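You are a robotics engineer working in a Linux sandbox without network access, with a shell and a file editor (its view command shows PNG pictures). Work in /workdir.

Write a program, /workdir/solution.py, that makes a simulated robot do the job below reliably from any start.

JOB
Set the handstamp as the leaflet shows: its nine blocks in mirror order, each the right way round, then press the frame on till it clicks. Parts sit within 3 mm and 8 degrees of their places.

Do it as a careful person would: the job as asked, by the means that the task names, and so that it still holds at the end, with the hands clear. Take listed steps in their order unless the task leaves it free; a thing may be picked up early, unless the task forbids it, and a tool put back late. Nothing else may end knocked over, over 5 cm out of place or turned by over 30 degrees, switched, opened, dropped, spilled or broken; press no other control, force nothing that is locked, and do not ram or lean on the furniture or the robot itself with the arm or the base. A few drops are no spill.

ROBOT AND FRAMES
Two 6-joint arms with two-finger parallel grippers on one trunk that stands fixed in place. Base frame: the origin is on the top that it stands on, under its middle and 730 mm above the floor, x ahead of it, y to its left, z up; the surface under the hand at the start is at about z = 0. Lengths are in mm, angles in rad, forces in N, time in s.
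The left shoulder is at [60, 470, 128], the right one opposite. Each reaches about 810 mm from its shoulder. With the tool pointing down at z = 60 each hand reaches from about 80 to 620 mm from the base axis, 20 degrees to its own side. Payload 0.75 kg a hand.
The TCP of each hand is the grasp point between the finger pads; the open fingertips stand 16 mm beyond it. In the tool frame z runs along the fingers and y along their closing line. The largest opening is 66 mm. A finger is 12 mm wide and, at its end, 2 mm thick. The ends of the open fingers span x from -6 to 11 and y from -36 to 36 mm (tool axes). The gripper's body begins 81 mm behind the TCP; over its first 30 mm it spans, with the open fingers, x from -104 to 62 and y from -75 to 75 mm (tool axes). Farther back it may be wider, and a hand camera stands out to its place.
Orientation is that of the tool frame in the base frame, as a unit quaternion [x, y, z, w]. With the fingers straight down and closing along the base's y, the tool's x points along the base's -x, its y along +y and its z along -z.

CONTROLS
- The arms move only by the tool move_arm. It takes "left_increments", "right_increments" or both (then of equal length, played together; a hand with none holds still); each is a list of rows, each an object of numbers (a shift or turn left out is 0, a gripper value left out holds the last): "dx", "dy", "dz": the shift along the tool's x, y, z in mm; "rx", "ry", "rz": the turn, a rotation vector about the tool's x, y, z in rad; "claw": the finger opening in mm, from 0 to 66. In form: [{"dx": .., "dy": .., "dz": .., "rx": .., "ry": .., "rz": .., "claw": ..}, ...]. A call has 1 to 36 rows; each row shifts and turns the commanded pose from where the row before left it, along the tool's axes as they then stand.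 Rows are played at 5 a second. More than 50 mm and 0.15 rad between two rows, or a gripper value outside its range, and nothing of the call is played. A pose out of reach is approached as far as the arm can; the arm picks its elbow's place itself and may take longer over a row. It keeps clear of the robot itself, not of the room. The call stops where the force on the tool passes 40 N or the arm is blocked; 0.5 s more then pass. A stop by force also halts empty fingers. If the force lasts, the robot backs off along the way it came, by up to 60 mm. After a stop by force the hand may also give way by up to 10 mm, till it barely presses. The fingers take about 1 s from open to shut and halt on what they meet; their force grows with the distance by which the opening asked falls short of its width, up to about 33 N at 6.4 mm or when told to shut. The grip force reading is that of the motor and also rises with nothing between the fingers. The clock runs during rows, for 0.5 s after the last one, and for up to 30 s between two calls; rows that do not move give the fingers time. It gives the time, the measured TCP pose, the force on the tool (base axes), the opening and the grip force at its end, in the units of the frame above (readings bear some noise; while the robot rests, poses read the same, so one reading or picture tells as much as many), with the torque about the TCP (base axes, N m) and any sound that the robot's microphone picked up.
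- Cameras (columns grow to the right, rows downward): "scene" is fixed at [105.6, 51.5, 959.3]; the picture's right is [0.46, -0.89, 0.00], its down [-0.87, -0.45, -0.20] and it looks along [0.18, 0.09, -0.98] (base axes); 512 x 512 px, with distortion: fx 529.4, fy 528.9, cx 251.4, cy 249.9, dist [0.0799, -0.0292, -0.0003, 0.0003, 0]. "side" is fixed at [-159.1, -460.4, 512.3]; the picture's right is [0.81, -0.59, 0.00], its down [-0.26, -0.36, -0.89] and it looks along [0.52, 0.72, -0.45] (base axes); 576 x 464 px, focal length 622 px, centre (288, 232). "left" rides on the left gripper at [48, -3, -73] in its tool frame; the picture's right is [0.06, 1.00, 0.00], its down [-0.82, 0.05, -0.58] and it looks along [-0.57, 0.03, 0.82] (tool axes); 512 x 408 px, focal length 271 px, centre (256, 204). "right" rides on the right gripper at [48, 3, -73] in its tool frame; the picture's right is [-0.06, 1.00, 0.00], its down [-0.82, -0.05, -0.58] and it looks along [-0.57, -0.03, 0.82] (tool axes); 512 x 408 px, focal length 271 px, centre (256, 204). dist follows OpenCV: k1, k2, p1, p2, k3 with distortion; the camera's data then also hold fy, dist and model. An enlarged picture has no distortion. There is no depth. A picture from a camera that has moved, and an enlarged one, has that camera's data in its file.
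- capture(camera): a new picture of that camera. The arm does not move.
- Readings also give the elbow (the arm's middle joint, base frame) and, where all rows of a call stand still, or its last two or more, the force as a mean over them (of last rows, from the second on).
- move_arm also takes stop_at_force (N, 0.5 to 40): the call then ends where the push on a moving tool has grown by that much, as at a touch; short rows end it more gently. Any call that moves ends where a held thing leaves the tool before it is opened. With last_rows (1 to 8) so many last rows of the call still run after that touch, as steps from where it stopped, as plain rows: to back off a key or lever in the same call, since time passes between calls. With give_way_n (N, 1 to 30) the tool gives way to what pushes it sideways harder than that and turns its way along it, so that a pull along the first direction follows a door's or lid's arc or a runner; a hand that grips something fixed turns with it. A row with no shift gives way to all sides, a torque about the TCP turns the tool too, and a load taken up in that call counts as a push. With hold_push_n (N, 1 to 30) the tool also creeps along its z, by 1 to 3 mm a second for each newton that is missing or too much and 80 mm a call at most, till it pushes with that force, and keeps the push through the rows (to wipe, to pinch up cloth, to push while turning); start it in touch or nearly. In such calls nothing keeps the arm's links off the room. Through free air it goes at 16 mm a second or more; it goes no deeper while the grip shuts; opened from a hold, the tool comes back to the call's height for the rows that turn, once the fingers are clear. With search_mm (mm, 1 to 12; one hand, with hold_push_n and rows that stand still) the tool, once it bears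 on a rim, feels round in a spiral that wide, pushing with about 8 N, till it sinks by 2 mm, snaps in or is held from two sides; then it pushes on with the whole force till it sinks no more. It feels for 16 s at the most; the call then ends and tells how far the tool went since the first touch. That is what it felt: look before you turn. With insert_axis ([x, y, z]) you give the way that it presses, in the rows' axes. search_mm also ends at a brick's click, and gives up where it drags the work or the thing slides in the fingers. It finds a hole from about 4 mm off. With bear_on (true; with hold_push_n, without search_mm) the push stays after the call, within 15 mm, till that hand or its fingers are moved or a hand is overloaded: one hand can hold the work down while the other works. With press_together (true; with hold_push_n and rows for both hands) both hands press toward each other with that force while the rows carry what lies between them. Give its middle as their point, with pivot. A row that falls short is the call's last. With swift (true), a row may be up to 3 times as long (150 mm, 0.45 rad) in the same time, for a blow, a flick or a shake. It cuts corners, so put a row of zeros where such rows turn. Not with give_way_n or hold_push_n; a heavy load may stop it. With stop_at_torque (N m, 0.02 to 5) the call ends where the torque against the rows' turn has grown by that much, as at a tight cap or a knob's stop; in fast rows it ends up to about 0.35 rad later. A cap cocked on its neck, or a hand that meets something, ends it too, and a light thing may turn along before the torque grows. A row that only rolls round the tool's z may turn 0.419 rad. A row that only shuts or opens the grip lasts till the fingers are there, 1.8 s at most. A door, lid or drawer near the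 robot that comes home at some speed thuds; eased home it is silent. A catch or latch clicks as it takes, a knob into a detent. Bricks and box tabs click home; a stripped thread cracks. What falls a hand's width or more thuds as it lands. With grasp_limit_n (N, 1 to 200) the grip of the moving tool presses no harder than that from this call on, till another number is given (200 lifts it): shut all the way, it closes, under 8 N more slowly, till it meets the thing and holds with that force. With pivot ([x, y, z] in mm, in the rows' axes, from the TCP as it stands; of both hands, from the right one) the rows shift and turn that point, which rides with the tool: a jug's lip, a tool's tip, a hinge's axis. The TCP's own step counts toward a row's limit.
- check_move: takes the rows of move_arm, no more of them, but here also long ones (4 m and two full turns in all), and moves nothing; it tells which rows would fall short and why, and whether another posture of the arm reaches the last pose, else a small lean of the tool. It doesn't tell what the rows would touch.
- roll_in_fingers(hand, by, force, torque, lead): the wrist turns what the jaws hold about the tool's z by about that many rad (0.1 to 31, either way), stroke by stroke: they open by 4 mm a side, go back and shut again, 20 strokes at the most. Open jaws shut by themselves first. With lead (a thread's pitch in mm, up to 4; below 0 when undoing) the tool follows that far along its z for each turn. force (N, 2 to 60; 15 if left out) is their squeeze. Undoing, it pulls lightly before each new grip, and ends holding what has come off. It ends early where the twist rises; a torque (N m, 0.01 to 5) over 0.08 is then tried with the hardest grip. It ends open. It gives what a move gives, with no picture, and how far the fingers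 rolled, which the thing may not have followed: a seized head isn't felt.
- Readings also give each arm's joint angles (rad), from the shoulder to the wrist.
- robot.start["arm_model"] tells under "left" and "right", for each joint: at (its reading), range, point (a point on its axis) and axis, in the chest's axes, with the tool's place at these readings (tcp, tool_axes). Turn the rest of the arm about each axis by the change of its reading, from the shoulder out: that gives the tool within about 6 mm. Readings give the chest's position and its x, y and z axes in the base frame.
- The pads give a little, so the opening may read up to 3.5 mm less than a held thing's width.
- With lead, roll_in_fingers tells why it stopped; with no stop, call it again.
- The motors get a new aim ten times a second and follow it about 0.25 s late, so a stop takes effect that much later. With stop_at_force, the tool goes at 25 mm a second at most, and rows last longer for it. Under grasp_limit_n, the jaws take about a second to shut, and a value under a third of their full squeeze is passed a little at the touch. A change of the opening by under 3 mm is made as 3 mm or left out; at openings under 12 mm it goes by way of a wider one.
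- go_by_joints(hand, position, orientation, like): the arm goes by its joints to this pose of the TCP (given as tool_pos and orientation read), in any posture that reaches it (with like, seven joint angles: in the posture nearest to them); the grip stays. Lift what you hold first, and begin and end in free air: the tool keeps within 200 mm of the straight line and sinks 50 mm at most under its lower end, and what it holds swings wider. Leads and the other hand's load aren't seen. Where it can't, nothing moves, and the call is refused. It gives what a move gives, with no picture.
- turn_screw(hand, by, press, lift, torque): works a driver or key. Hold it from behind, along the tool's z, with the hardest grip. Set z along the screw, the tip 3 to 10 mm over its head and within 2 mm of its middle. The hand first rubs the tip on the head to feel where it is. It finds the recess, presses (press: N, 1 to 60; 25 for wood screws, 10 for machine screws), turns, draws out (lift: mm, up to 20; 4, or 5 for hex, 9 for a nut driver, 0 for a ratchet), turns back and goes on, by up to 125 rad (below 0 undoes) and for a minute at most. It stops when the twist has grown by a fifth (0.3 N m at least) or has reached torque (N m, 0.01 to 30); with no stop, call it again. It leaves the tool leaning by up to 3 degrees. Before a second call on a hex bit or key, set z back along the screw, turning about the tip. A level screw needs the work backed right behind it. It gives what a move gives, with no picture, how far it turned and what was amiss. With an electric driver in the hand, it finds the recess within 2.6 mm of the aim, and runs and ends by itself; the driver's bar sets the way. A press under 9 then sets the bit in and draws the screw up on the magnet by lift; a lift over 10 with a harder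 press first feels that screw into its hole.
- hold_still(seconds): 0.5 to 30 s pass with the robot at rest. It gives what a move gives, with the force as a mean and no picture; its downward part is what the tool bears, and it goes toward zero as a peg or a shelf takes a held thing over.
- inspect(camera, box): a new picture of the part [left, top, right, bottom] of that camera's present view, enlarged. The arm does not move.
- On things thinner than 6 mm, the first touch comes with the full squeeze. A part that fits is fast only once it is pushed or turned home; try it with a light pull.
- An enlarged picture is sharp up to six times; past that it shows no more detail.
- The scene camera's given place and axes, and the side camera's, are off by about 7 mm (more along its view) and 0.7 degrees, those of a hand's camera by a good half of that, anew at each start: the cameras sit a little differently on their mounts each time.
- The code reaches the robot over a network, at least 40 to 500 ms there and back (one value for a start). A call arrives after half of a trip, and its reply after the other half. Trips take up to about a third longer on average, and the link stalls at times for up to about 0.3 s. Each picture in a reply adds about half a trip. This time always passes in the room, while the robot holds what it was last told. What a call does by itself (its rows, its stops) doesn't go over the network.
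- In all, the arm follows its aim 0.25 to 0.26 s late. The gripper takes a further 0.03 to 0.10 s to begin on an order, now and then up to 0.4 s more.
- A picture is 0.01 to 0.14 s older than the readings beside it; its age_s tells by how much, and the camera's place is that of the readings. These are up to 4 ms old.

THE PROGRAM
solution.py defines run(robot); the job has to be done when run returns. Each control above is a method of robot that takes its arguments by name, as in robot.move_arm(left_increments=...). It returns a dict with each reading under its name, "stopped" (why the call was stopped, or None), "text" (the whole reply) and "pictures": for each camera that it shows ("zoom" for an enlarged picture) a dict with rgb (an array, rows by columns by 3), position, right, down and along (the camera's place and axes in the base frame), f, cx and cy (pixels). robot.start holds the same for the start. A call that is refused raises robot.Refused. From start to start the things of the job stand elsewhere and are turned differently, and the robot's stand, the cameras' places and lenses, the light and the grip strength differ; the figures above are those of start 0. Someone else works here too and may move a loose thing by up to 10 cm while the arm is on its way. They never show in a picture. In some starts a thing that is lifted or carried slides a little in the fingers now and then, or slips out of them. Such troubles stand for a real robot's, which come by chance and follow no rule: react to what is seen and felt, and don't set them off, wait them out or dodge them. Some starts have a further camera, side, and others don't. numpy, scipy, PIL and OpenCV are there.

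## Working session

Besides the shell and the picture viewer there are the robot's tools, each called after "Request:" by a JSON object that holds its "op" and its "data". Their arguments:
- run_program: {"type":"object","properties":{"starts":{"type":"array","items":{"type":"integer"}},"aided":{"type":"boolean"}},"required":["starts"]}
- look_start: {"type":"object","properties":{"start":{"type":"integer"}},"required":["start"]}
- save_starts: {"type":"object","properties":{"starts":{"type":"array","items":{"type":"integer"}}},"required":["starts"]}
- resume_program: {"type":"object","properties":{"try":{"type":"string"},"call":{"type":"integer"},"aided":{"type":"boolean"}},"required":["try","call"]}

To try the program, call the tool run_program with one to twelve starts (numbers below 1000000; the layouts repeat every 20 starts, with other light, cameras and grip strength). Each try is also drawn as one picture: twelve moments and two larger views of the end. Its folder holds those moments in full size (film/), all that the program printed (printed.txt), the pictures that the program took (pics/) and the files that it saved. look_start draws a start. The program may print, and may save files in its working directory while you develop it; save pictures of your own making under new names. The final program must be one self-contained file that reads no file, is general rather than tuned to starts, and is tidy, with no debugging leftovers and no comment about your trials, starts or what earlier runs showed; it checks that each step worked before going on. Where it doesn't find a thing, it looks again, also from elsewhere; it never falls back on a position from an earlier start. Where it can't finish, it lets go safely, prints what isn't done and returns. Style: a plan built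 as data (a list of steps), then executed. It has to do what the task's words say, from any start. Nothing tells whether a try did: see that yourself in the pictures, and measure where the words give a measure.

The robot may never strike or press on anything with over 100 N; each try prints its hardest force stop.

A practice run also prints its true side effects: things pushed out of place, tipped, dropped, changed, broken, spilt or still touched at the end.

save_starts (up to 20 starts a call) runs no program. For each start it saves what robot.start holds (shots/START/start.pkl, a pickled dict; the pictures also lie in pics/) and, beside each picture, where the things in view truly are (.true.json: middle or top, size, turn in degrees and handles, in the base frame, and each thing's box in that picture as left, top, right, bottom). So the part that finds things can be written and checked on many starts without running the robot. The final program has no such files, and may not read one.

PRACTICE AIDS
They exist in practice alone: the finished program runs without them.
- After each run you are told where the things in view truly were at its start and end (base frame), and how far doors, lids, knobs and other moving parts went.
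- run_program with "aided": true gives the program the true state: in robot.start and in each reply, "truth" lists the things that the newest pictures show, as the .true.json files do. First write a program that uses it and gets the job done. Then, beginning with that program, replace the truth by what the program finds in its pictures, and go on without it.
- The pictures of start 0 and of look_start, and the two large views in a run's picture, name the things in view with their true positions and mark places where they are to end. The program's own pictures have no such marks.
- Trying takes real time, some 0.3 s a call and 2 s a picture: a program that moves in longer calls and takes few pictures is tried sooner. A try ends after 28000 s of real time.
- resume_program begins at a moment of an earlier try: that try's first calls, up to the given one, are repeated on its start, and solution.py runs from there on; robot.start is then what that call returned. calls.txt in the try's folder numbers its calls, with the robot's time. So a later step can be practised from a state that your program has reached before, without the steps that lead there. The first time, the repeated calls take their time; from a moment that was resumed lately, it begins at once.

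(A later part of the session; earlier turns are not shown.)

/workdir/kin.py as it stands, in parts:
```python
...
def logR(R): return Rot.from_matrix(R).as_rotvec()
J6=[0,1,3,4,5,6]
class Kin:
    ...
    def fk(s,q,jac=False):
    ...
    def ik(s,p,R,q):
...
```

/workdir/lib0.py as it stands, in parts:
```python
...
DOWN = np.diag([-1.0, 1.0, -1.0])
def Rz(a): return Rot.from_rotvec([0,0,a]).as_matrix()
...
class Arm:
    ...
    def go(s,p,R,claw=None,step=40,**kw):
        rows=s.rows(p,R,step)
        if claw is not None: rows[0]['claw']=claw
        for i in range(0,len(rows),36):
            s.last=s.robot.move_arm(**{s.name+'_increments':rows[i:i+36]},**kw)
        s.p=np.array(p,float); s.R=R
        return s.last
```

```bash
cd /workdir; df -h . | tail -1; cat > an5.py <<'EOF'
import pickle,sys,glob
from kin import *
np.set_printoptions(precision=1,suppress=True,linewidth=200)
log,am,ch=pickle.load(open(sorted(glob.glob('runs/*/log.pkl'))[-1],'rb'))
K=Kin(am['right'],np.array(ch))
def est(r):
    q=np.array(r['right_joint angles'])[J6];R=Rot.from_quat(r['right_orientation']).as_matrix();p=np.array(r['right_tool_pos'])
    pp,RR,J=K.fk(q,True);w=np.r_[[1/.04]*3,[1/6e-4]*3]
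    return q+np.linalg.lstsq(np.vstack([J*w[:,None],np.eye(6)/6e-4]),np.r_[np.r_[p-pp,logR(R@RR.T)]*w,np.zeros(6)],rcond=None)[0]
line=''
for tag,c,r,kw in log:
    q=est(r)
    if tag!='pulse':
        if line:print(line)
        line='';print(tag,r['clock'],(q-c)*1000,r['right_ft_force']);q0=q
    else:
        j=kw['j'];line+=f"{kw['d']*1000:.1f}:{(q-q0)[j]*1000:.1f}  "
EOF
python3 an5.py
```

```text
/dev/vda        252G  1.6G   80G   2% /
sync 4.1 [-2.3  6.3 -6.3 -1.6  9.9  6.7] [0.6, 2.0, 2.0]
rest 65.7 [ 1.  15.   2.6 -1.3  2.1  4. ] [-1.2, 0.3, 0.4]
2.4:0.2  -2.4:-0.0  3.6:0.2  -3.6:-1.6  4.8:1.1  -4.8:-2.8  6.0:1.0  -6.0:-4.1  7.2:-0.3  -7.2:-5.0  8.8:0.5  -8.8:-5.7  12.0:1.9  -12.0:-5.7  
rest 119.0 [-2.  17.1  2.   2.5  4.3 -3.6] [0.7, 0.2, 0.1]
10.8:1.0  -10.8:0.7  16.2:0.4  -16.2:0.5  21.6:7.3  -21.6:4.9  27.0:16.5  -27.0:-2.3  32.4:19.8  -32.4:-11.8  39.6:25.1  -39.6:-14.2  54.0:26.2  -54.0:-14.1  
rest 172.4 [-0.3  9.7  4.8 -0.8 -0.  -1.3] [0.1, -0.6, 0.4]
6.0:0.3  -6.0:-1.9  9.0:4.8  -9.0:-3.9  12.0:3.0  -12.0:-8.9  15.0:8.1  -15.0:-1.2  18.0:9.5  -18.0:-7.6  22.0:8.0  -22.0:-6.8  30.0:9.5  -30.0:-2.3  
rest 225.7 [ 2.6 13.1 10.6 -2.1 -4.8  0.8] [0.5, -0.2, 0.6]
4.2:-0.0  -4.2:0.5  6.3:0.7  -6.3:-3.4  8.4:2.0  -8.4:-2.5  10.5:3.8  -10.5:-4.6  12.6:3.9  -12.6:-1.2  15.4:7.9  -15.4:-0.8  21.0:4.4  -21.0:0.2  
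rest 279.0 [ 1.4 15.1  7.2 -0.3 -2.8  1.7] [0.0, 0.5, -0.7]
4.2:0.0  -4.2:0.6  6.3:1.3  -6.3:-0.6  8.4:6.8  -8.4:-4.0  10.5:7.0  -10.5:-3.9  12.6:12.7  -12.6:-4.8  15.4:11.9  -15.4:-0.5  21.0:6.9  -21.0:-0.7  
rest 332.3 [ 0.4 16.5  4.3  1.   1.9  1.7] [-0.7, -0.5, 0.0]
3.0:0.0  -3.0:0.0  4.5:0.0  -4.5:0.0  6.0:0.0  -6.0:-0.6  7.5:-0.6  -7.5:2.5  9.0:1.3  -9.0:-1.6  11.0:2.6  -11.0:-5.4  15.0:1.9  -15.0:-7.5  
rest 385.4 [ 0.3 16.   9.9  2.  -5.5 -5.5] [0.0, 1.0, -0.9]
sync 387.4 [ -3.6   0.5  26.5   0.9 -11.9  -5.5] [-1.5, -9.5, -2.0]
rest 449.0 [-0.7 13.6 15.   1.7 -9.  -3.7] [-0.6, -0.3, 0.7]
2.4:0.2  -2.4:-0.1  3.6:0.6  -3.6:0.9  4.8:1.8  -4.8:-0.8  6.0:3.6  -6.0:-1.8  7.2:5.1  -7.2:-1.9  8.8:4.6  -8.8:-3.0  12.0:3.7  -12.0:-3.9  
rest 502.4 [-1.4 17.9 16.6  3.  -6.5  1.2] [0.7, 2.1, 0.5]
10.8:1.1  -10.8:0.4  16.2:4.9  -16.2:5.7  21.6:9.8  -21.6:5.5  27.0:14.5  -27.0:-0.1  32.4:24.6  -32.4:-5.5  39.6:24.1  -39.6:-10.9  54.0:31.2  -54.0:-11.3  
rest 556.2 [ 0.6 15.4  6.4 -1.9  0.3  0.7] [-0.9, -0.6, 0.7]
6.0:7.5  -6.0:5.1  9.0:5.7  -9.0:-6.3  12.0:2.8  -12.0:-1.1  15.0:-2.8  -15.0:2.7  18.0:9.8  -18.0:-3.9  22.0:18.3  -22.0:-1.4  30.0:15.2  -30.0:4.9  
rest 609.8 [ 0.2 16.9 14.9 -0.3 -8.6  2. ] [-0.1, -0.2, -0.5]
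4.2:-0.2  -4.2:0.6  6.3:0.7  -6.3:-2.6  8.4:3.5  -8.4:-1.6  10.5:4.0  -10.5:-1.4  12.6:2.7  -12.6:-2.3  15.4:2.2  -15.4:-5.2  21.0:3.0  -21.0:-2.7  
rest 663.1 [  1.   16.6  23.6  -1.8 -12.5   3.3] [-0.1, 0.9, 0.0]
4.2:2.1  -4.2:8.9  6.3:10.5  -6.3:8.7  8.4:16.0  -8.4:8.7  10.5:12.9  -10.5:5.5  12.6:21.0  -12.6:2.7  15.4:16.4  -15.4:2.5  21.0:7.1  -21.0:0.3  
rest 716.7 [  1.   18.1  17.4  -2.3 -10.4   3.3] [1.0, 1.3, -0.3]
3.0:0.0  -3.0:-0.0  4.5:-0.0  -4.5:-0.0  6.0:-0.0  -6.0:-2.3  7.5:1.5  -7.5:-2.4  9.0:0.6  -9.0:-7.7  11.0:0.1  -11.0:-5.9  15.0:4.7  -15.0:-7.0  
rest 770.2 [ 0.3 16.5 12.7  0.4 -2.6 -1.8] [-1.4, -4.7, -1.8]
```

```bash
cd /workdir; cat >> an5.py <<'EOF'
print()
for tag,c,r,kw in log[:17]+log[75:93]:
    q=est(r);p,R=K.fk(c);Rm=Rot.from_quat(r['right_orientation']).as_matrix()
    J=K.fk(q,True)[2];tau=J.T@np.r_[np.array(r['right_ft_force'])/1000,r['right_ft_torque']]
    print(tag,r['clock'],kw.get('j'),round(kw.get('d',0)*1000,1),(q-c)*1000,np.array(r['right_tool_pos'])-p,logR(Rm@R.T)*1000,np.round(tau*10,1))
print(log[5][2]['text'])
EOF
python3 an5.py | tail -56
```

```text
sync 4.1 None 0 [-2.3  6.3 -6.3 -1.6  9.9  6.7] [ 1.  -0.9 -0.9] [-8.5  2.8 -8.5] [ 1.5 -7.  -9.7  1.2 -2.3  0.5]
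rest 65.7 None 0 [ 1.  15.   2.6 -1.3  2.1  4. ] [-0.8 -1.1 -7.1] [-17.    8.5  -2.8] [ 4.9 -1.4  0.1  2.2  0.9  0.2]
pulse 67.3 0 2.4 [ 1.1 15.1  2.8 -1.2  2.   4.1] [-0.9 -1.1 -7.2] [-17.    8.5  -2.8] [-3.2 -3.3  2.5 -1.5  3.6  0.2]
pulse 68.9 0 -2.4 [ 1.  15.2  2.7 -1.3  2.   4. ] [-0.8 -1.1 -7.2] [-17.    8.5  -2.8] [-0.3  2.1  4.4 -0.4  2.   0.1]
pulse 70.5 0 3.6 [ 1.1 15.4  2.7 -1.2  2.1  4.1] [-0.9 -1.1 -7.3] [-17.    8.5  -2.8] [ 2.3 -6.1 -9.6  0.9 -3.1 -0.1]
pulse 72.1 0 -3.6 [-0.6 15.6  3.1 -0.8  1.9  1.2] [-0.4 -1.5 -7.5] [-17.    8.5  -2.8] [ 1.3 -0.   2.1  0.5  1.1 -0.3]
pulse 73.7 0 4.8 [ 2.  16.   2.5 -1.7  2.7  2.2] [-1.2 -1.  -7.5] [-19.8   8.5  -0. ] [-0.5 -1.  -0.9 -0.   0.1  0.3]
pulse 75.3 0 -4.8 [-1.9 16.1  2.4 -1.9  2.7 -1.2] [ 0.3 -1.8 -7.5] [-19.8   8.5  -0. ] [-1.3  0.5 -0.5 -0.6 -0.2  0.2]
pulse 76.9 0 6.0 [ 2.  16.2  2.6 -0.8  2.4 -0.9] [-1.3 -0.9 -7.6] [-18.4   9.9   2.8] [ 1.6  0.2  5.1  0.1  2.9 -0.3]
pulse 78.5 0 -6.0 [-3.1 16.1  2.4  1.2  2.2 -0.9] [ 0.3 -1.7 -7.5] [-17.   11.3  -2.8] [-0.1  2.2  5.7 -0.2  1.9 -0.1]
pulse 80.2 0 7.2 [ 0.7 16.4  1.6  0.   3.4 -2.6] [-0.9 -1.  -7.4] [-18.4   9.9   2.8] [ 1.1  1.3 -0.8  0.5 -2.1 -0.1]
pulse 81.8 0 -7.2 [-4.  16.1  2.3  0.8  3.3 -1.3] [ 0.6 -2.1 -7.5] [-17.   11.3  -2.8] [-2.4  2.4  3.6 -1.5  1.5 -0.2]
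pulse 83.4 0 8.8 [ 1.5 16.7  1.7  1.4  3.7 -4.8] [-1.5 -0.8 -7.6] [-18.4  12.7   5.7] [ 3.4 -0.3  3.5  1.   2.  -0.1]
pulse 85.0 0 -8.8 [-4.8 16.4  1.3 -0.8  4.2  0.5] [ 1.2 -2.3 -7.3] [-19.8  11.3  -5.7] [ 0.8  5.8  5.4  0.2 -0.2  0.4]
pulse 86.6 0 12.0 [ 2.9 17.   2.  -0.1  1.8 -0. ] [-1.6 -0.4 -7.8] [-18.4   9.9   2.8] [  2.2  -5.  -11.1   0.5  -4.5  -0.4]
pulse 88.2 0 -12.0 [-4.8 16.6  2.7  1.8  1.8 -2.8] [ 0.8 -2.  -7.8] [-17.   11.3  -2.8] [-4.6  2.8  5.1 -2.5  1.4 -0.1]
rest 119.0 None 0 [-2.  17.1  2.   2.5  4.3 -3.6] [-0.5 -1.6 -7.8] [-19.8  14.1   1.4] [-2.3 -0.7 -1.9 -0.6 -1.2  0.1]
pulse 301.5 4 -21.0 [ 0.8 15.9  6.1  1.3 -3.5  1.1] [-1.1 -0.8 -8.5] [-14.1  11.3  -0. ] [1.7 2.3 4.2 1.5 0.9 0.5]
rest 332.3 None 0 [ 0.4 16.5  4.3  1.   1.9  1.7] [-1.2 -1.4 -8.2] [-18.4  12.7  -1.4] [ 1.5 -0.1  2.1  0.6  1.4  0. ]
pulse 333.8 5 3.0 [ 0.4 16.6  4.4  1.   1.8  1.7] [-1.2 -1.4 -8.3] [-18.4  12.7  -1.4] [-3.   1.8 -0.7 -1.6 -1.6 -0.3]
pulse 335.4 5 -3.0 [ 0.4 16.6  4.4  1.   1.8  1.7] [-1.2 -1.4 -8.3] [-18.4  12.7  -1.4] [ 1.8  1.4 -0.2  0.7 -1.  -0.4]
pulse 337.0 5 4.5 [ 0.4 16.6  4.4  1.   1.8  1.7] [-1.2 -1.4 -8.3] [-18.4  12.7  -1.4] [-3.6  0.9  0.5 -1.3 -0.4  0.2]
pulse 338.6 5 -4.5 [ 0.4 16.6  4.4  1.   1.8  1.7] [-1.2 -1.4 -8.3] [-18.4  12.7  -1.4] [-3.3  0.4 -0.6 -1.3 -0.6  0.1]
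pulse 340.2 5 6.0 [ 0.4 16.6  4.4  1.   1.8  1.7] [-1.2 -1.4 -8.3] [-18.4  12.7  -1.4] [-1.3  2.7  0.7 -0.1 -0.9  0.2]
pulse 341.8 5 -6.0 [ 0.5 16.6  4.3  0.8  1.8  1.1] [-1.2 -1.4 -8.3] [-18.4  12.7  -0. ] [-0.9  3.8  3.8 -0.6  0.5 -0.4]
pulse 343.4 5 7.5 [ 0.5 17.   3.8  0.8  2.7  1.1] [-1.2 -1.4 -8.3] [-18.4  12.7  -0. ] [-0.8  3.9  2.5 -0.4 -0.4 -0.1]
pulse 345.0 5 -7.5 [ 1.  17.1  4.  -2.4  0.5  4.2] [-0.7 -1.3 -8.4] [-19.8   8.5  -2.8] [-4.4  3.2 -1.2 -2.  -2.8 -0.1]
pulse 346.6 5 9.0 [ 1.4 16.8  4.5 -2.8  0.2  3. ] [-0.8 -1.3 -8.4] [-19.8   8.5  -0. ] [-3.9 -1.8  3.1 -1.7  2.2  0.3]
pulse 348.2 5 -9.0 [ 1.3 17.6  2.9 -1.9  2.1  0.1] [-0.9 -1.2 -8.3] [-19.8   8.5   1.4] [1.7 1.1 5.7 0.5 2.5 0. ]
pulse 349.8 5 11.0 [ 1.5 17.6  2.3 -1.8  2.2  4.3] [-0.9 -1.  -8.1] [-19.8   8.5  -2.8] [ 4.1  4.2 10.1  1.2  4.2 -0.2]
pulse 351.4 5 -11.0 [ 1.1 17.6  2.2 -1.1  2.7 -3.7] [-0.9 -1.1 -8.1] [-19.8  11.3   5.7] [-4.6 -0.8 -1.5 -1.9 -1.3  0.3]
pulse 353.0 5 15.0 [ 0.9 17.6  7.2  1.1 -2.3  3.6] [-1.4 -1.3 -9.5] [-18.4  12.7  -2.8] [ 0.2  5.2 10.1 -0.4  3.5  0. ]
pulse 354.6 5 -15.0 [ 0.9 18.1  6.3 -1.3 -2.2 -5.7] [-0.9 -1.3 -9.5] [-21.2   9.9   5.7] [ 1.8 -2.7 -7.3  0.8 -2.8 -0. ]
rest 385.4 None 0 [ 0.3 16.   9.9  2.  -5.5 -5.5] [-1.4 -1.4 -9.6] [-17.   11.3   5.7] [ 2.1  4.   0.4  0.8 -1.4  0. ]
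sync 387.4 None 0 [ -3.6   0.5  26.5   0.9 -11.9  -5.5] [ 1.  -2.9 -8.2] [-14.1   5.7   1.4] [-7.  11.2 22.3 -2.8 17.6 -0.4]
clock: 72.1
left_tool_pos: [299.0, 331.5, 250.8]
left_orientation: [-0.002, 1.0, -0.004, -0.001]
left_ft_force: [1.1, 0.9, -0.1]
left_ft_torque: [0.01, 0.04, 0.02]
left_grip_width: 66.0
left_finger_force: 0.1
left_joint angles: [0.518, -0.274, 0.0, 1.785, 0.009, 1.627, 0.522]
left_elbow: [40.2, 482.0, 433.0]
right_tool_pos: [269.6, -101.5, 112.5]
right_orientation: [-0.706, 0.708, -0.003, -0.009]
right_ft_force: [-0.6, -0.6, -0.1]
right_ft_torque: [0.06, -0.01, 0.03]
right_grip_width: 66.0
right_finger_force: 0.1
right_joint angles: [1.054, 0.284, 0.0, 1.581, -0.002, 1.297, -0.517]
right_elbow: [129.9, -347.1, 398.8]
right joints allow a turn about the tool's z of: [3.491, -2.443]
chest position: [0.1, 0.1, 127.9]
chest axes: [[1.0, 0.0, 0.0], [0.0, 1.0, 0.0], [0.0, 0.0, 1.0]]
```

```bash
cd /workdir; cat lib0.py kin.py > solution.py; cat >> solution.py <<'EOF'
def run(robot):
    np.set_printoptions(precision=1,suppress=True,linewidth=200)
    A=Arm(robot,'right'); L=Arm(robot,'left')
    L.go([300,330,250],DOWN)
    K=Kin(robot.start['arm_model']['right'],np.array(robot.start['chest position']))
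    def est(r):
        q=np.array(r['right_joint angles'])[J6];R=Rot.from_quat(r['right_orientation']).as_matrix();p=np.array(r['right_tool_pos'])
        pp,RR,J=K.fk(q,True);w=np.r_[[1/.04]*3,[1/6e-4]*3]
        return q+np.linalg.lstsq(np.vstack([J*w[:,None],np.eye(6)/6e-4]),np.r_[np.r_[p-pp,logR(R@RR.T)]*w,np.zeros(6)],rcond=None)[0]
    def path(cs):
        rows=[]
        for c in cs:
            p,R=K.fk(c); rows+=A.rows(p,R); A.p=p;A.R=R
        A.last=robot.move_arm(right_increments=rows)
    p0=np.array([270,-100,120.]);R0=Rz(np.pi/2)@DOWN
    A.last=robot.go_by_joints(hand='right',position=list(map(float,p0)),orientation=Rot.from_matrix(R0).as_quat().tolist())
    A.p=p0.copy();A.R=R0
    c0=K.ik(A.p,R0,est(A.last))
    def show(tag):
        q=est(A.last);p,R=K.fk(q);print(tag,A.last['clock'],(q-c0)*1000,p-p0,logR(R@R0.T)*1000)
    A.last=robot.hold_still(seconds=20);show('rest')
    for i in range(8):
        path([c0+[0,0,0,0,0,0.1]]*3+[c0]*3);show('roll')
    for i in range(4):
        A.last=robot.move_arm(right_increments=[{'dx':0.0}]*5);show('zero')
    for i in range(8):
        A.last=robot.move_arm(right_increments=[{'dz':-10.0},{'dz':-10.0},{},{'dz':5.0},{'dz':5.0},{'dz':5.0},{'dz':5.0}]);show('updown')
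    for i in range(8):
        A.last=robot.move_arm(right_increments=[{'dx':-10.0},{'dx':-10.0},{},{'dx':5.0},{'dx':5.0},{'dx':5.0},{'dx':5.0}]);show('side')
    for i in range(24):
        A.last=robot.move_arm(right_increments=[{'dx':0.25}]);show('creepx')
    for i in range(16):
        A.last=robot.move_arm(right_increments=[{'rz':0.002}]);show('creeprz')
EOF
```

```text
(no output)
```

Request:
{"op": "run_program", "data": {"starts": [3]}}

```text
start 3: the program ran to its end; ended at 124 s after 71 calls; force stops 0; side effects: none; picture: runs/008_start3/film.png
truly, at the start (base frame, mm): letter m block middle [299.0, 168.0, 23.0], turned -3.0 degrees; letter i block middle [270.0, -160.0, 23.0], turned -178.0 degrees; letter n block middle [209.0, -184.0, 23.0], turned 138.0 degrees; letter t block middle [221.0, 188.0, 23.0], turned -104.0 degrees; figure four block middle [270.0, -215.0, 23.0], turned -79.0 degrees; figure seven block middle [205.0, 140.0, 23.0], turned -84.0 degrees; figure two block middle [280.0, 266.0, 23.0], turned -67.0 degrees; figure three block middle [302.0, 70.0, 23.0], turned -51.0 degrees; figure eight block middle [228.0, -240.0, 23.0], turned -133.0 degrees; retaining frame middle [344.0, -84.0, 15.0], turned -101.0 degrees; letter k block middle [270.0, -270.0, 23.0], turned -96.0 degrees; type holder middle [220.0, -10.0, 40.0], turned -90.0 degrees; type board middle [280.0, -10.0, 27.0], turned -90.0 degrees; handstamp leaflet middle [560.0, 5.0, 133.0], turned -87.0 degrees; figure six block middle [205.0, -270.0, 23.0], turned -83.0 degrees; letter a block middle [205.0, 250.0, 23.0], turned -76.0 degrees
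truly, at the end (base frame, mm): letter m block middle [299.0, 168.0, 23.0], turned -3.0 degrees; letter i block middle [270.0, -160.0, 23.0], turned -178.0 degrees; letter n block middle [209.0, -184.0, 23.0], turned 138.0 degrees; letter t block middle [221.0, 188.0, 23.0], turned -104.0 degrees; figure four block middle [270.0, -215.0, 23.0], turned -79.0 degrees; figure seven block middle [205.0, 140.0, 23.0], turned -84.0 degrees; figure two block middle [280.0, 266.0, 23.0], turned -67.0 degrees; figure three block middle [302.0, 70.0, 23.0], turned -51.0 degrees; figure eight block middle [228.0, -240.0, 23.0], turned -133.0 degrees; retaining frame middle [344.0, -84.0, 15.0], turned -101.0 degrees; type holder middle [220.0, -10.0, 40.0], turned -90.0 degrees; type board middle [280.0, -10.0, 27.0], turned -90.0 degrees; letter k block middle [270.0, -270.0, 23.0], turned -96.0 degrees; figure six block middle [205.0, -270.0, 23.0], turned -83.0 degrees; letter a block middle [205.0, 250.0, 23.0], turned -76.0 degrees; handstamp leaflet middle [560.0, 5.0, 133.0], turned -87.0 degrees
.7] [-35.6  19.    0.5]
creepx 95.5 [ 0.5 30.9  9.6 -1.1 -0.2  0.3] [ -1.6  -2.8 -15.8] [-35.6  19.    0.5]
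creepx 96.5 [ 0.4 30.7  9.8 -1.1 -0.1  0.3] [ -1.6  -2.9 -15.8] [-35.7  19.    0.4]
creepx 97.5 [ 0.3 30.1 10.5 -1.2 -0.4  0.2] [ -1.6  -3.  -15.7] [-35.4  18.8   0.4]
creepx 98.5 [-0.1 30.  13.8 -1.6 -2.  -1.3] [ -1.7  -3.7 -16.6] [-37.1  19.3   1.7]
creepx 99.5 [-1.3 29.6 14.  -1.6 -2.  -3.4] [ -1.3  -4.  -16.5] [-36.9  19.3   2.6]
creepx 100.5 [-1.9 28.9 14.7 -0.5 -2.6 -3.2] [ -1.3  -4.1 -16.4] [-35.8  19.9   1.4]
creepx 101.5 [-2.  28.4 15.1 -0.5 -2.8 -3.2] [ -1.3  -4.2 -16.3] [-35.6  19.8   1.4]
creepx 102.5 [-1.6 27.6 15.9 -0.3 -3.6 -3. ] [ -1.5  -4.1 -16.2] [-34.8  19.5   1.5]
creepx 103.5 [-1.6 25.9 17.7 -0.3 -3.8 -3.1] [ -1.7  -4.5 -16. ] [-34.8  19.5   1.5]
creepx 104.4 [-1.8 25.5 18.1 -0.4 -3.5 -3.1] [ -1.7  -4.7 -15.9] [-35.   19.5   1.4]
creepx 105.5 [-2.  24.7 19.  -0.5 -3.8 -3.2] [ -1.7  -4.9 -15.8] [-34.9  19.3   1.4]
creepx 106.5 [-2.1 24.5 19.2 -0.5 -3.7 -3.3] [ -1.7  -5.  -15.8] [-35.   19.4   1.3]
creepx 107.4 [-2.  23.9 19.8 -0.5 -3.8 -3.2] [ -1.8  -5.1 -15.7] [-34.9  19.3   1.3]
creeprz 108.5 [-3.6 23.6 20.6 -0.6 -4.  -5. ] [ -1.3  -5.6 -15.8] [-35.1  19.5   1.6]
creeprz 109.5 [-3.7 23.2 20.7 -0.6 -3.8 -5.1] [ -1.3  -5.7 -15.7] [-35.2  19.5   1.5]
creeprz 110.5 [-4.  22.9 20.9 -0.8 -3.8 -5.2] [ -1.2  -5.8 -15.6] [-35.1  19.3   1.4]
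creeprz 111.5 [-4.4 22.8 20.7 -2.2 -3.5  1.9] [ -0.8  -6.  -15.5] [-35.8  17.9  -5.6]
creeprz 112.5 [-4.3 22.2 20.9 -2.2 -3.1  1.9] [ -0.9  -6.1 -15.3] [-35.8  17.9  -5.6]
creeprz 113.5 [-4.  21.9 20.6 -2.1 -2.9  2. ] [ -1.   -6.  -15.1] [-35.5  17.9  -5.5]
creeprz 114.5 [-3.8 21.4 21.   0.3 -3.6  4.3] [ -1.5  -5.7 -15. ] [-33.6  19.4  -8.1]
creeprz 115.6 [-4.  20.7 21.3  0.2 -3.7  4.1] [ -1.4  -5.8 -14.8] [-33.3  19.1  -8.2]
creeprz 116.6 [-4.3 20.3 21.2 -1.1 -3.4 10.5] [ -1.1  -6.  -14.6] [-33.7  17.8 -14.5]
creeprz 117.6 [-4.3 20.2 20.7 -1.1 -3.3 10.5] [ -1.   -5.9 -14.4] [-33.3  17.6 -14.5]
creeprz 118.6 [-3.9 19.8 20.9 -2.1 -3.6 10.9] [ -1.   -5.9 -14.3] [-33.3  16.5 -14.2]
creeprz 119.6 [-5.3 19.4 21.1  1.4 -3.5 11.1] [ -1.1  -5.9 -14.2] [-31.6  19.3 -16.8]
creeprz 120.6 [-5.4 19.2 21.  -0.4 -3.2 16.6] [ -0.8  -6.1 -14.1] [-32.5  17.8 -21.9]
creeprz 121.6 [-5.5 19.  21.  -0.8 -3.  17.6] [ -0.7  -6.2 -14. ] [-32.7  17.4 -22.9]
creeprz 122.6 [-5.  18.1 22.1 -1.7 -3.8 18. ] [ -0.8  -6.3 -13.9] [-32.6  16.3 -22.5]
creeprz 123.6 [-5.  18.1 22.1 -1.7 -3.8 18. ] [ -0.8  -6.3 -13.9] [-32.6  16.3 -22.5]
```

```bash
cd /workdir; cat $(ls -d runs/* | tail -1)/printed.txt
```

```text
rest 24.9 [-0.3 10.4  1.3 -1.   3.5  3.3] [-0.3 -1.2 -4.8] [-13.7   6.7  -3.4]
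roll 26.9 [-0.4 10.9  2.4  0.4  0.9  6.2] [-0.4 -0.9 -5.3] [-12.1   7.2  -6.7]
roll 29.0 [-0.2 11.3  4.2  1.1 -0.5  5.5] [-0.7 -1.  -6. ] [-12.5   8.3  -6. ]
roll 30.9 [-0.2 11.5  4.6  2.  -0.7 -1.7] [-0.9 -1.  -6.2] [-12.4   9.3   0.9]
roll 32.9 [-0.  11.6  5.1 -3.  -0.9  0.3] [-0.2 -1.5 -6.4] [-15.2   5.3   0.5]
roll 35.0 [-0.6 10.9  6.2 -0.9 -0.9  6.8] [-0.5 -1.7 -6.4] [-14.5   7.2  -7.1]
roll 37.0 [-0.9 11.4  5.7  0.5 -0.4  4.2] [-0.6 -1.6 -6.5] [-14.4   8.7  -5.3]
roll 38.9 [-0.7 11.4  5.8  1.4 -0.4  1.8] [-0.8 -1.5 -6.5] [-14.    9.5  -2.9]
roll 40.9 [-0.2 12.   5.3 -1.5 -0.   1.8] [-0.5 -1.6 -6.6] [-15.7   7.3  -1.5]
zero 42.8 [-0.2 12.4  4.8 -1.5  0.6  1.8] [-0.5 -1.6 -6.6] [-16.1   7.5  -1.5]
zero 44.5 [-0.2 12.4  4.8 -1.5  0.6  1.8] [-0.5 -1.6 -6.6] [-16.1   7.5  -1.5]
zero 46.4 [-0.1 12.5  4.5 -1.5  0.5  1.8] [-0.5 -1.5 -6.6] [-15.9   7.4  -1.5]
zero 48.2 [-0.1 12.5  4.5 -1.5  0.5  1.8] [-0.5 -1.5 -6.6] [-15.9   7.4  -1.5]
updown 50.4 [-0.5 13.  -1.8 -0.7  4.9  1.5] [-0.  -0.7 -5. ] [-14.4   7.4  -1.8]
updown 52.6 [-0.6 13.2 -2.1 -0.7  4.7  1.4] [ 0.1 -0.6 -5. ] [-14.1   7.2  -1.8]
updown 54.8 [-0.5 13.2 -2.4 -0.7  4.8  1.5] [ 0.1 -0.5 -4.9] [-13.9   7.1  -1.8]
updown 57.0 [-0.4 12.9 -1.  -0.7  4.4  1.5] [-0.1 -0.8 -5.2] [-14.5   7.5  -1.7]
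updown 59.2 [-0.4 12.5 -1.5 -0.7  4.1  1.5] [-0.  -0.6 -4.9] [-13.5   6.9  -1.7]
updown 61.5 [-0.2 12.  -1.7 -0.8  2.9  2.4] [ 0.1 -0.3 -4.6] [-11.8   5.8  -2.3]
updown 63.6 [-0.  12.2 -0.9 -1.   3.5  1.1] [-0.1 -0.6 -4.9] [-13.3   6.4  -0.8]
updown 65.8 [ 0.9 12.2 -4.4 -1.8  5.2  1.6] [ 0.   0.1 -3.9] [-12.1   4.8  -0.2]
side 68.0 [ 4.  39.2 -1.9 -1.2  3.9  4.1] [ -1.7  -0.  -16.1] [-36.4  19.2   0.3]
side 70.2 [ 2.9 40.  -3.1 -1.1  4.2  2.5] [ -1.2  -0.  -16.1] [-36.3  19.3   0.7]
side 72.4 [ 2.8 40.1 -3.2 -1.1  4.1  2.5] [ -1.1  -0.  -16.1] [-36.2  19.2   0.6]
side 74.6 [ 3.3 41.  -4.9 -0.9  4.9  2.7] [ -1.2   0.4 -16. ] [-36.1  19.4   0.9]
side 76.8 [ 3.  38.8 -2.7 -0.6  4.   1.8] [ -1.3   0.  -15.7] [-35.2  19.1   1.4]
side 79.0 [ 2.9 38.1 -1.7 -0.6  3.6  1.8] [ -1.4  -0.2 -15.7] [-35.2  19.1   1.4]
side 81.2 [ 4.2 39.2 -1.7 -0.7  2.8  3.4] [ -1.8   0.2 -16.2] [-35.5  19.2   1. ]
side 83.4 [ 3.6 40.7 -5.2 -1.   5.7  2.2] [ -1.3   0.4 -15.8] [-36.4  19.3   1.7]
creepx 84.5 [ 3.4 39.2 -3.4 -1.4  4.5  2.1] [ -1.3   0.1 -15.7] [-35.8  18.7   1.7]
creepx 85.5 [ 1.8 36.8 -0.8 -1.3  4.7  0.3] [ -1.1  -0.9 -15.4] [-36.1  19.    1.8]
creepx 86.5 [ 1.6 34.9  1.4 -1.3  4.4  0.2] [ -1.3  -1.4 -15.2] [-36.1  19.    1.8]
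creepx 87.4 [ 1.4 35.4  1.3 -1.4  3.6  0.1] [ -1.1  -1.3 -15.4] [-35.8  18.7   1.7]
creepx 88.5 [ 1.2 34.9  2.1 -1.5  3.4  0. ] [ -1.1  -1.5 -15.4] [-35.9  18.7   1.6]
creepx 89.5 [ 1.3 34.5  2.4 -1.5  3.7  0.1] [ -1.2  -1.6 -15.3] [-36.   18.8   1.6]
creepx 90.5 [ 1.2 33.8  3.1 -1.5  3.3  0. ] [ -1.2  -1.7 -15.2] [-35.7  18.6   1.6]
creepx 91.5 [ 1.2 33.2  6.1 -1.5  1.7  0. ] [ -1.5  -2.2 -15.8] [-36.4  19.    1.6]
creepx 92.5 [ 1.1 31.9  8.1 -1.3  0.1  0.6] [ -1.6  -2.4 -15.8] [-35.5  18.7   0.8]
creepx 93.5 [ 1.  31.6  8.3 -1.3  0.4  0.6] [ -1.6  -2.5 -15.7] [-35.6  18.7   0.7]
creepx 94.5 [ 0.6 31.1  9.  -1.   0.2  0.4] [ -1.6  -2.7 -15.7] [-35.6  19.    0.5]
creepx 95.5 [ 0.5 30.9  9.6 -1.1 -0.2  0.3] [ -1.6  -2.8 -15.8] [-35.6  19.    0.5]
creepx 96.5 [ 0.4 30.7  9.8 -1.1 -0.1  0.3] [ -1.6  -2.9 -15.8] [-35.7  19.    0.4]
creepx 97.5 [ 0.3 30.1 10.5 -1.2 -0.4  0.2] [ -1.6  -3.  -15.7] [-35.4  18.8   0.4]
creepx 98.5 [-0.1 30.  13.8 -1.6 -2.  -1.3] [ -1.7  -3.7 -16.6] [-37.1  19.3   1.7]
creepx 99.5 [-1.3 29.6 14.  -1.6 -2.  -3.4] [ -1.3  -4.  -16.5] [-36.9  19.3   2.6]
creepx 100.5 [-1.9 28.9 14.7 -0.5 -2.6 -3.2] [ -1.3  -4.1 -16.4] [-35.8  19.9   1.4]
creepx 101.5 [-2.  28.4 15.1 -0.5 -2.8 -3.2] [ -1.3  -4.2 -16.3] [-35.6  19.8   1.4]
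creepx 102.5 [-1.6 27.6 15.9 -0.3 -3.6 -3. ] [ -1.5  -4.1 -16.2] [-34.8  19.5   1.5]
creepx 103.5 [-1.6 25.9 17.7 -0.3 -3.8 -3.1] [ -1.7  -4.5 -16. ] [-34.8  19.5   1.5]
creepx 104.4 [-1.8 25.5 18.1 -0.4 -3.5 -3.1] [ -1.7  -4.7 -15.9] [-35.   19.5   1.4]
creepx 105.5 [-2.  24.7 19.  -0.5 -3.8 -3.2] [ -1.7  -4.9 -15.8] [-34.9  19.3   1.4]
creepx 106.5 [-2.1 24.5 19.2 -0.5 -3.7 -3.3] [ -1.7  -5.  -15.8] [-35.   19.4   1.3]
creepx 107.4 [-2.  23.9 19.8 -0.5 -3.8 -3.2] [ -1.8  -5.1 -15.7] [-34.9  19.3   1.3]
creeprz 108.5 [-3.6 23.6 20.6 -0.6 -4.  -5. ] [ -1.3  -5.6 -15.8] [-35.1  19.5   1.6]
creeprz 109.5 [-3.7 23.2 20.7 -0.6 -3.8 -5.1] [ -1.3  -5.7 -15.7] [-35.2  19.5   1.5]
creeprz 110.5 [-4.  22.9 20.9 -0.8 -3.8 -5.2] [ -1.2  -5.8 -15.6] [-35.1  19.3   1.4]
creeprz 111.5 [-4.4 22.8 20.7 -2.2 -3.5  1.9] [ -0.8  -6.  -15.5] [-35.8  17.9  -5.6]
creeprz 112.5 [-4.3 22.2 20.9 -2.2 -3.1  1.9] [ -0.9  -6.1 -15.3] [-35.8  17.9  -5.6]
creeprz 113.5 [-4.  21.9 20.6 -2.1 -2.9  2. ] [ -1.   -6.  -15.1] [-35.5  17.9  -5.5]
creeprz 114.5 [-3.8 21.4 21.   0.3 -3.6  4.3] [ -1.5  -5.7 -15. ] [-33.6  19.4  -8.1]
creeprz 115.6 [-4.  20.7 21.3  0.2 -3.7  4.1] [ -1.4  -5.8 -14.8] [-33.3  19.1  -8.2]
creeprz 116.6 [-4.3 20.3 21.2 -1.1 -3.4 10.5] [ -1.1  -6.  -14.6] [-33.7  17.8 -14.5]
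creeprz 117.6 [-4.3 20.2 20.7 -1.1 -3.3 10.5] [ -1.   -5.9 -14.4] [-33.3  17.6 -14.5]
creeprz 118.6 [-3.9 19.8 20.9 -2.1 -3.6 10.9] [ -1.   -5.9 -14.3] [-33.3  16.5 -14.2]
creeprz 119.6 [-5.3 19.4 21.1  1.4 -3.5 11.1] [ -1.1  -5.9 -14.2] [-31.6  19.3 -16.8]
creeprz 120.6 [-5.4 19.2 21.  -0.4 -3.2 16.6] [ -0.8  -6.1 -14.1] [-32.5  17.8 -21.9]
creeprz 121.6 [-5.5 19.  21.  -0.8 -3.  17.6] [ -0.7  -6.2 -14. ] [-32.7  17.4 -22.9]
creeprz 122.6 [-5.  18.1 22.1 -1.7 -3.8 18. ] [ -0.8  -6.3 -13.9] [-32.6  16.3 -22.5]
creeprz 123.6 [-5.  18.1 22.1 -1.7 -3.8 18. ] [ -0.8  -6.3 -13.9] [-32.6  16.3 -22.5]
```

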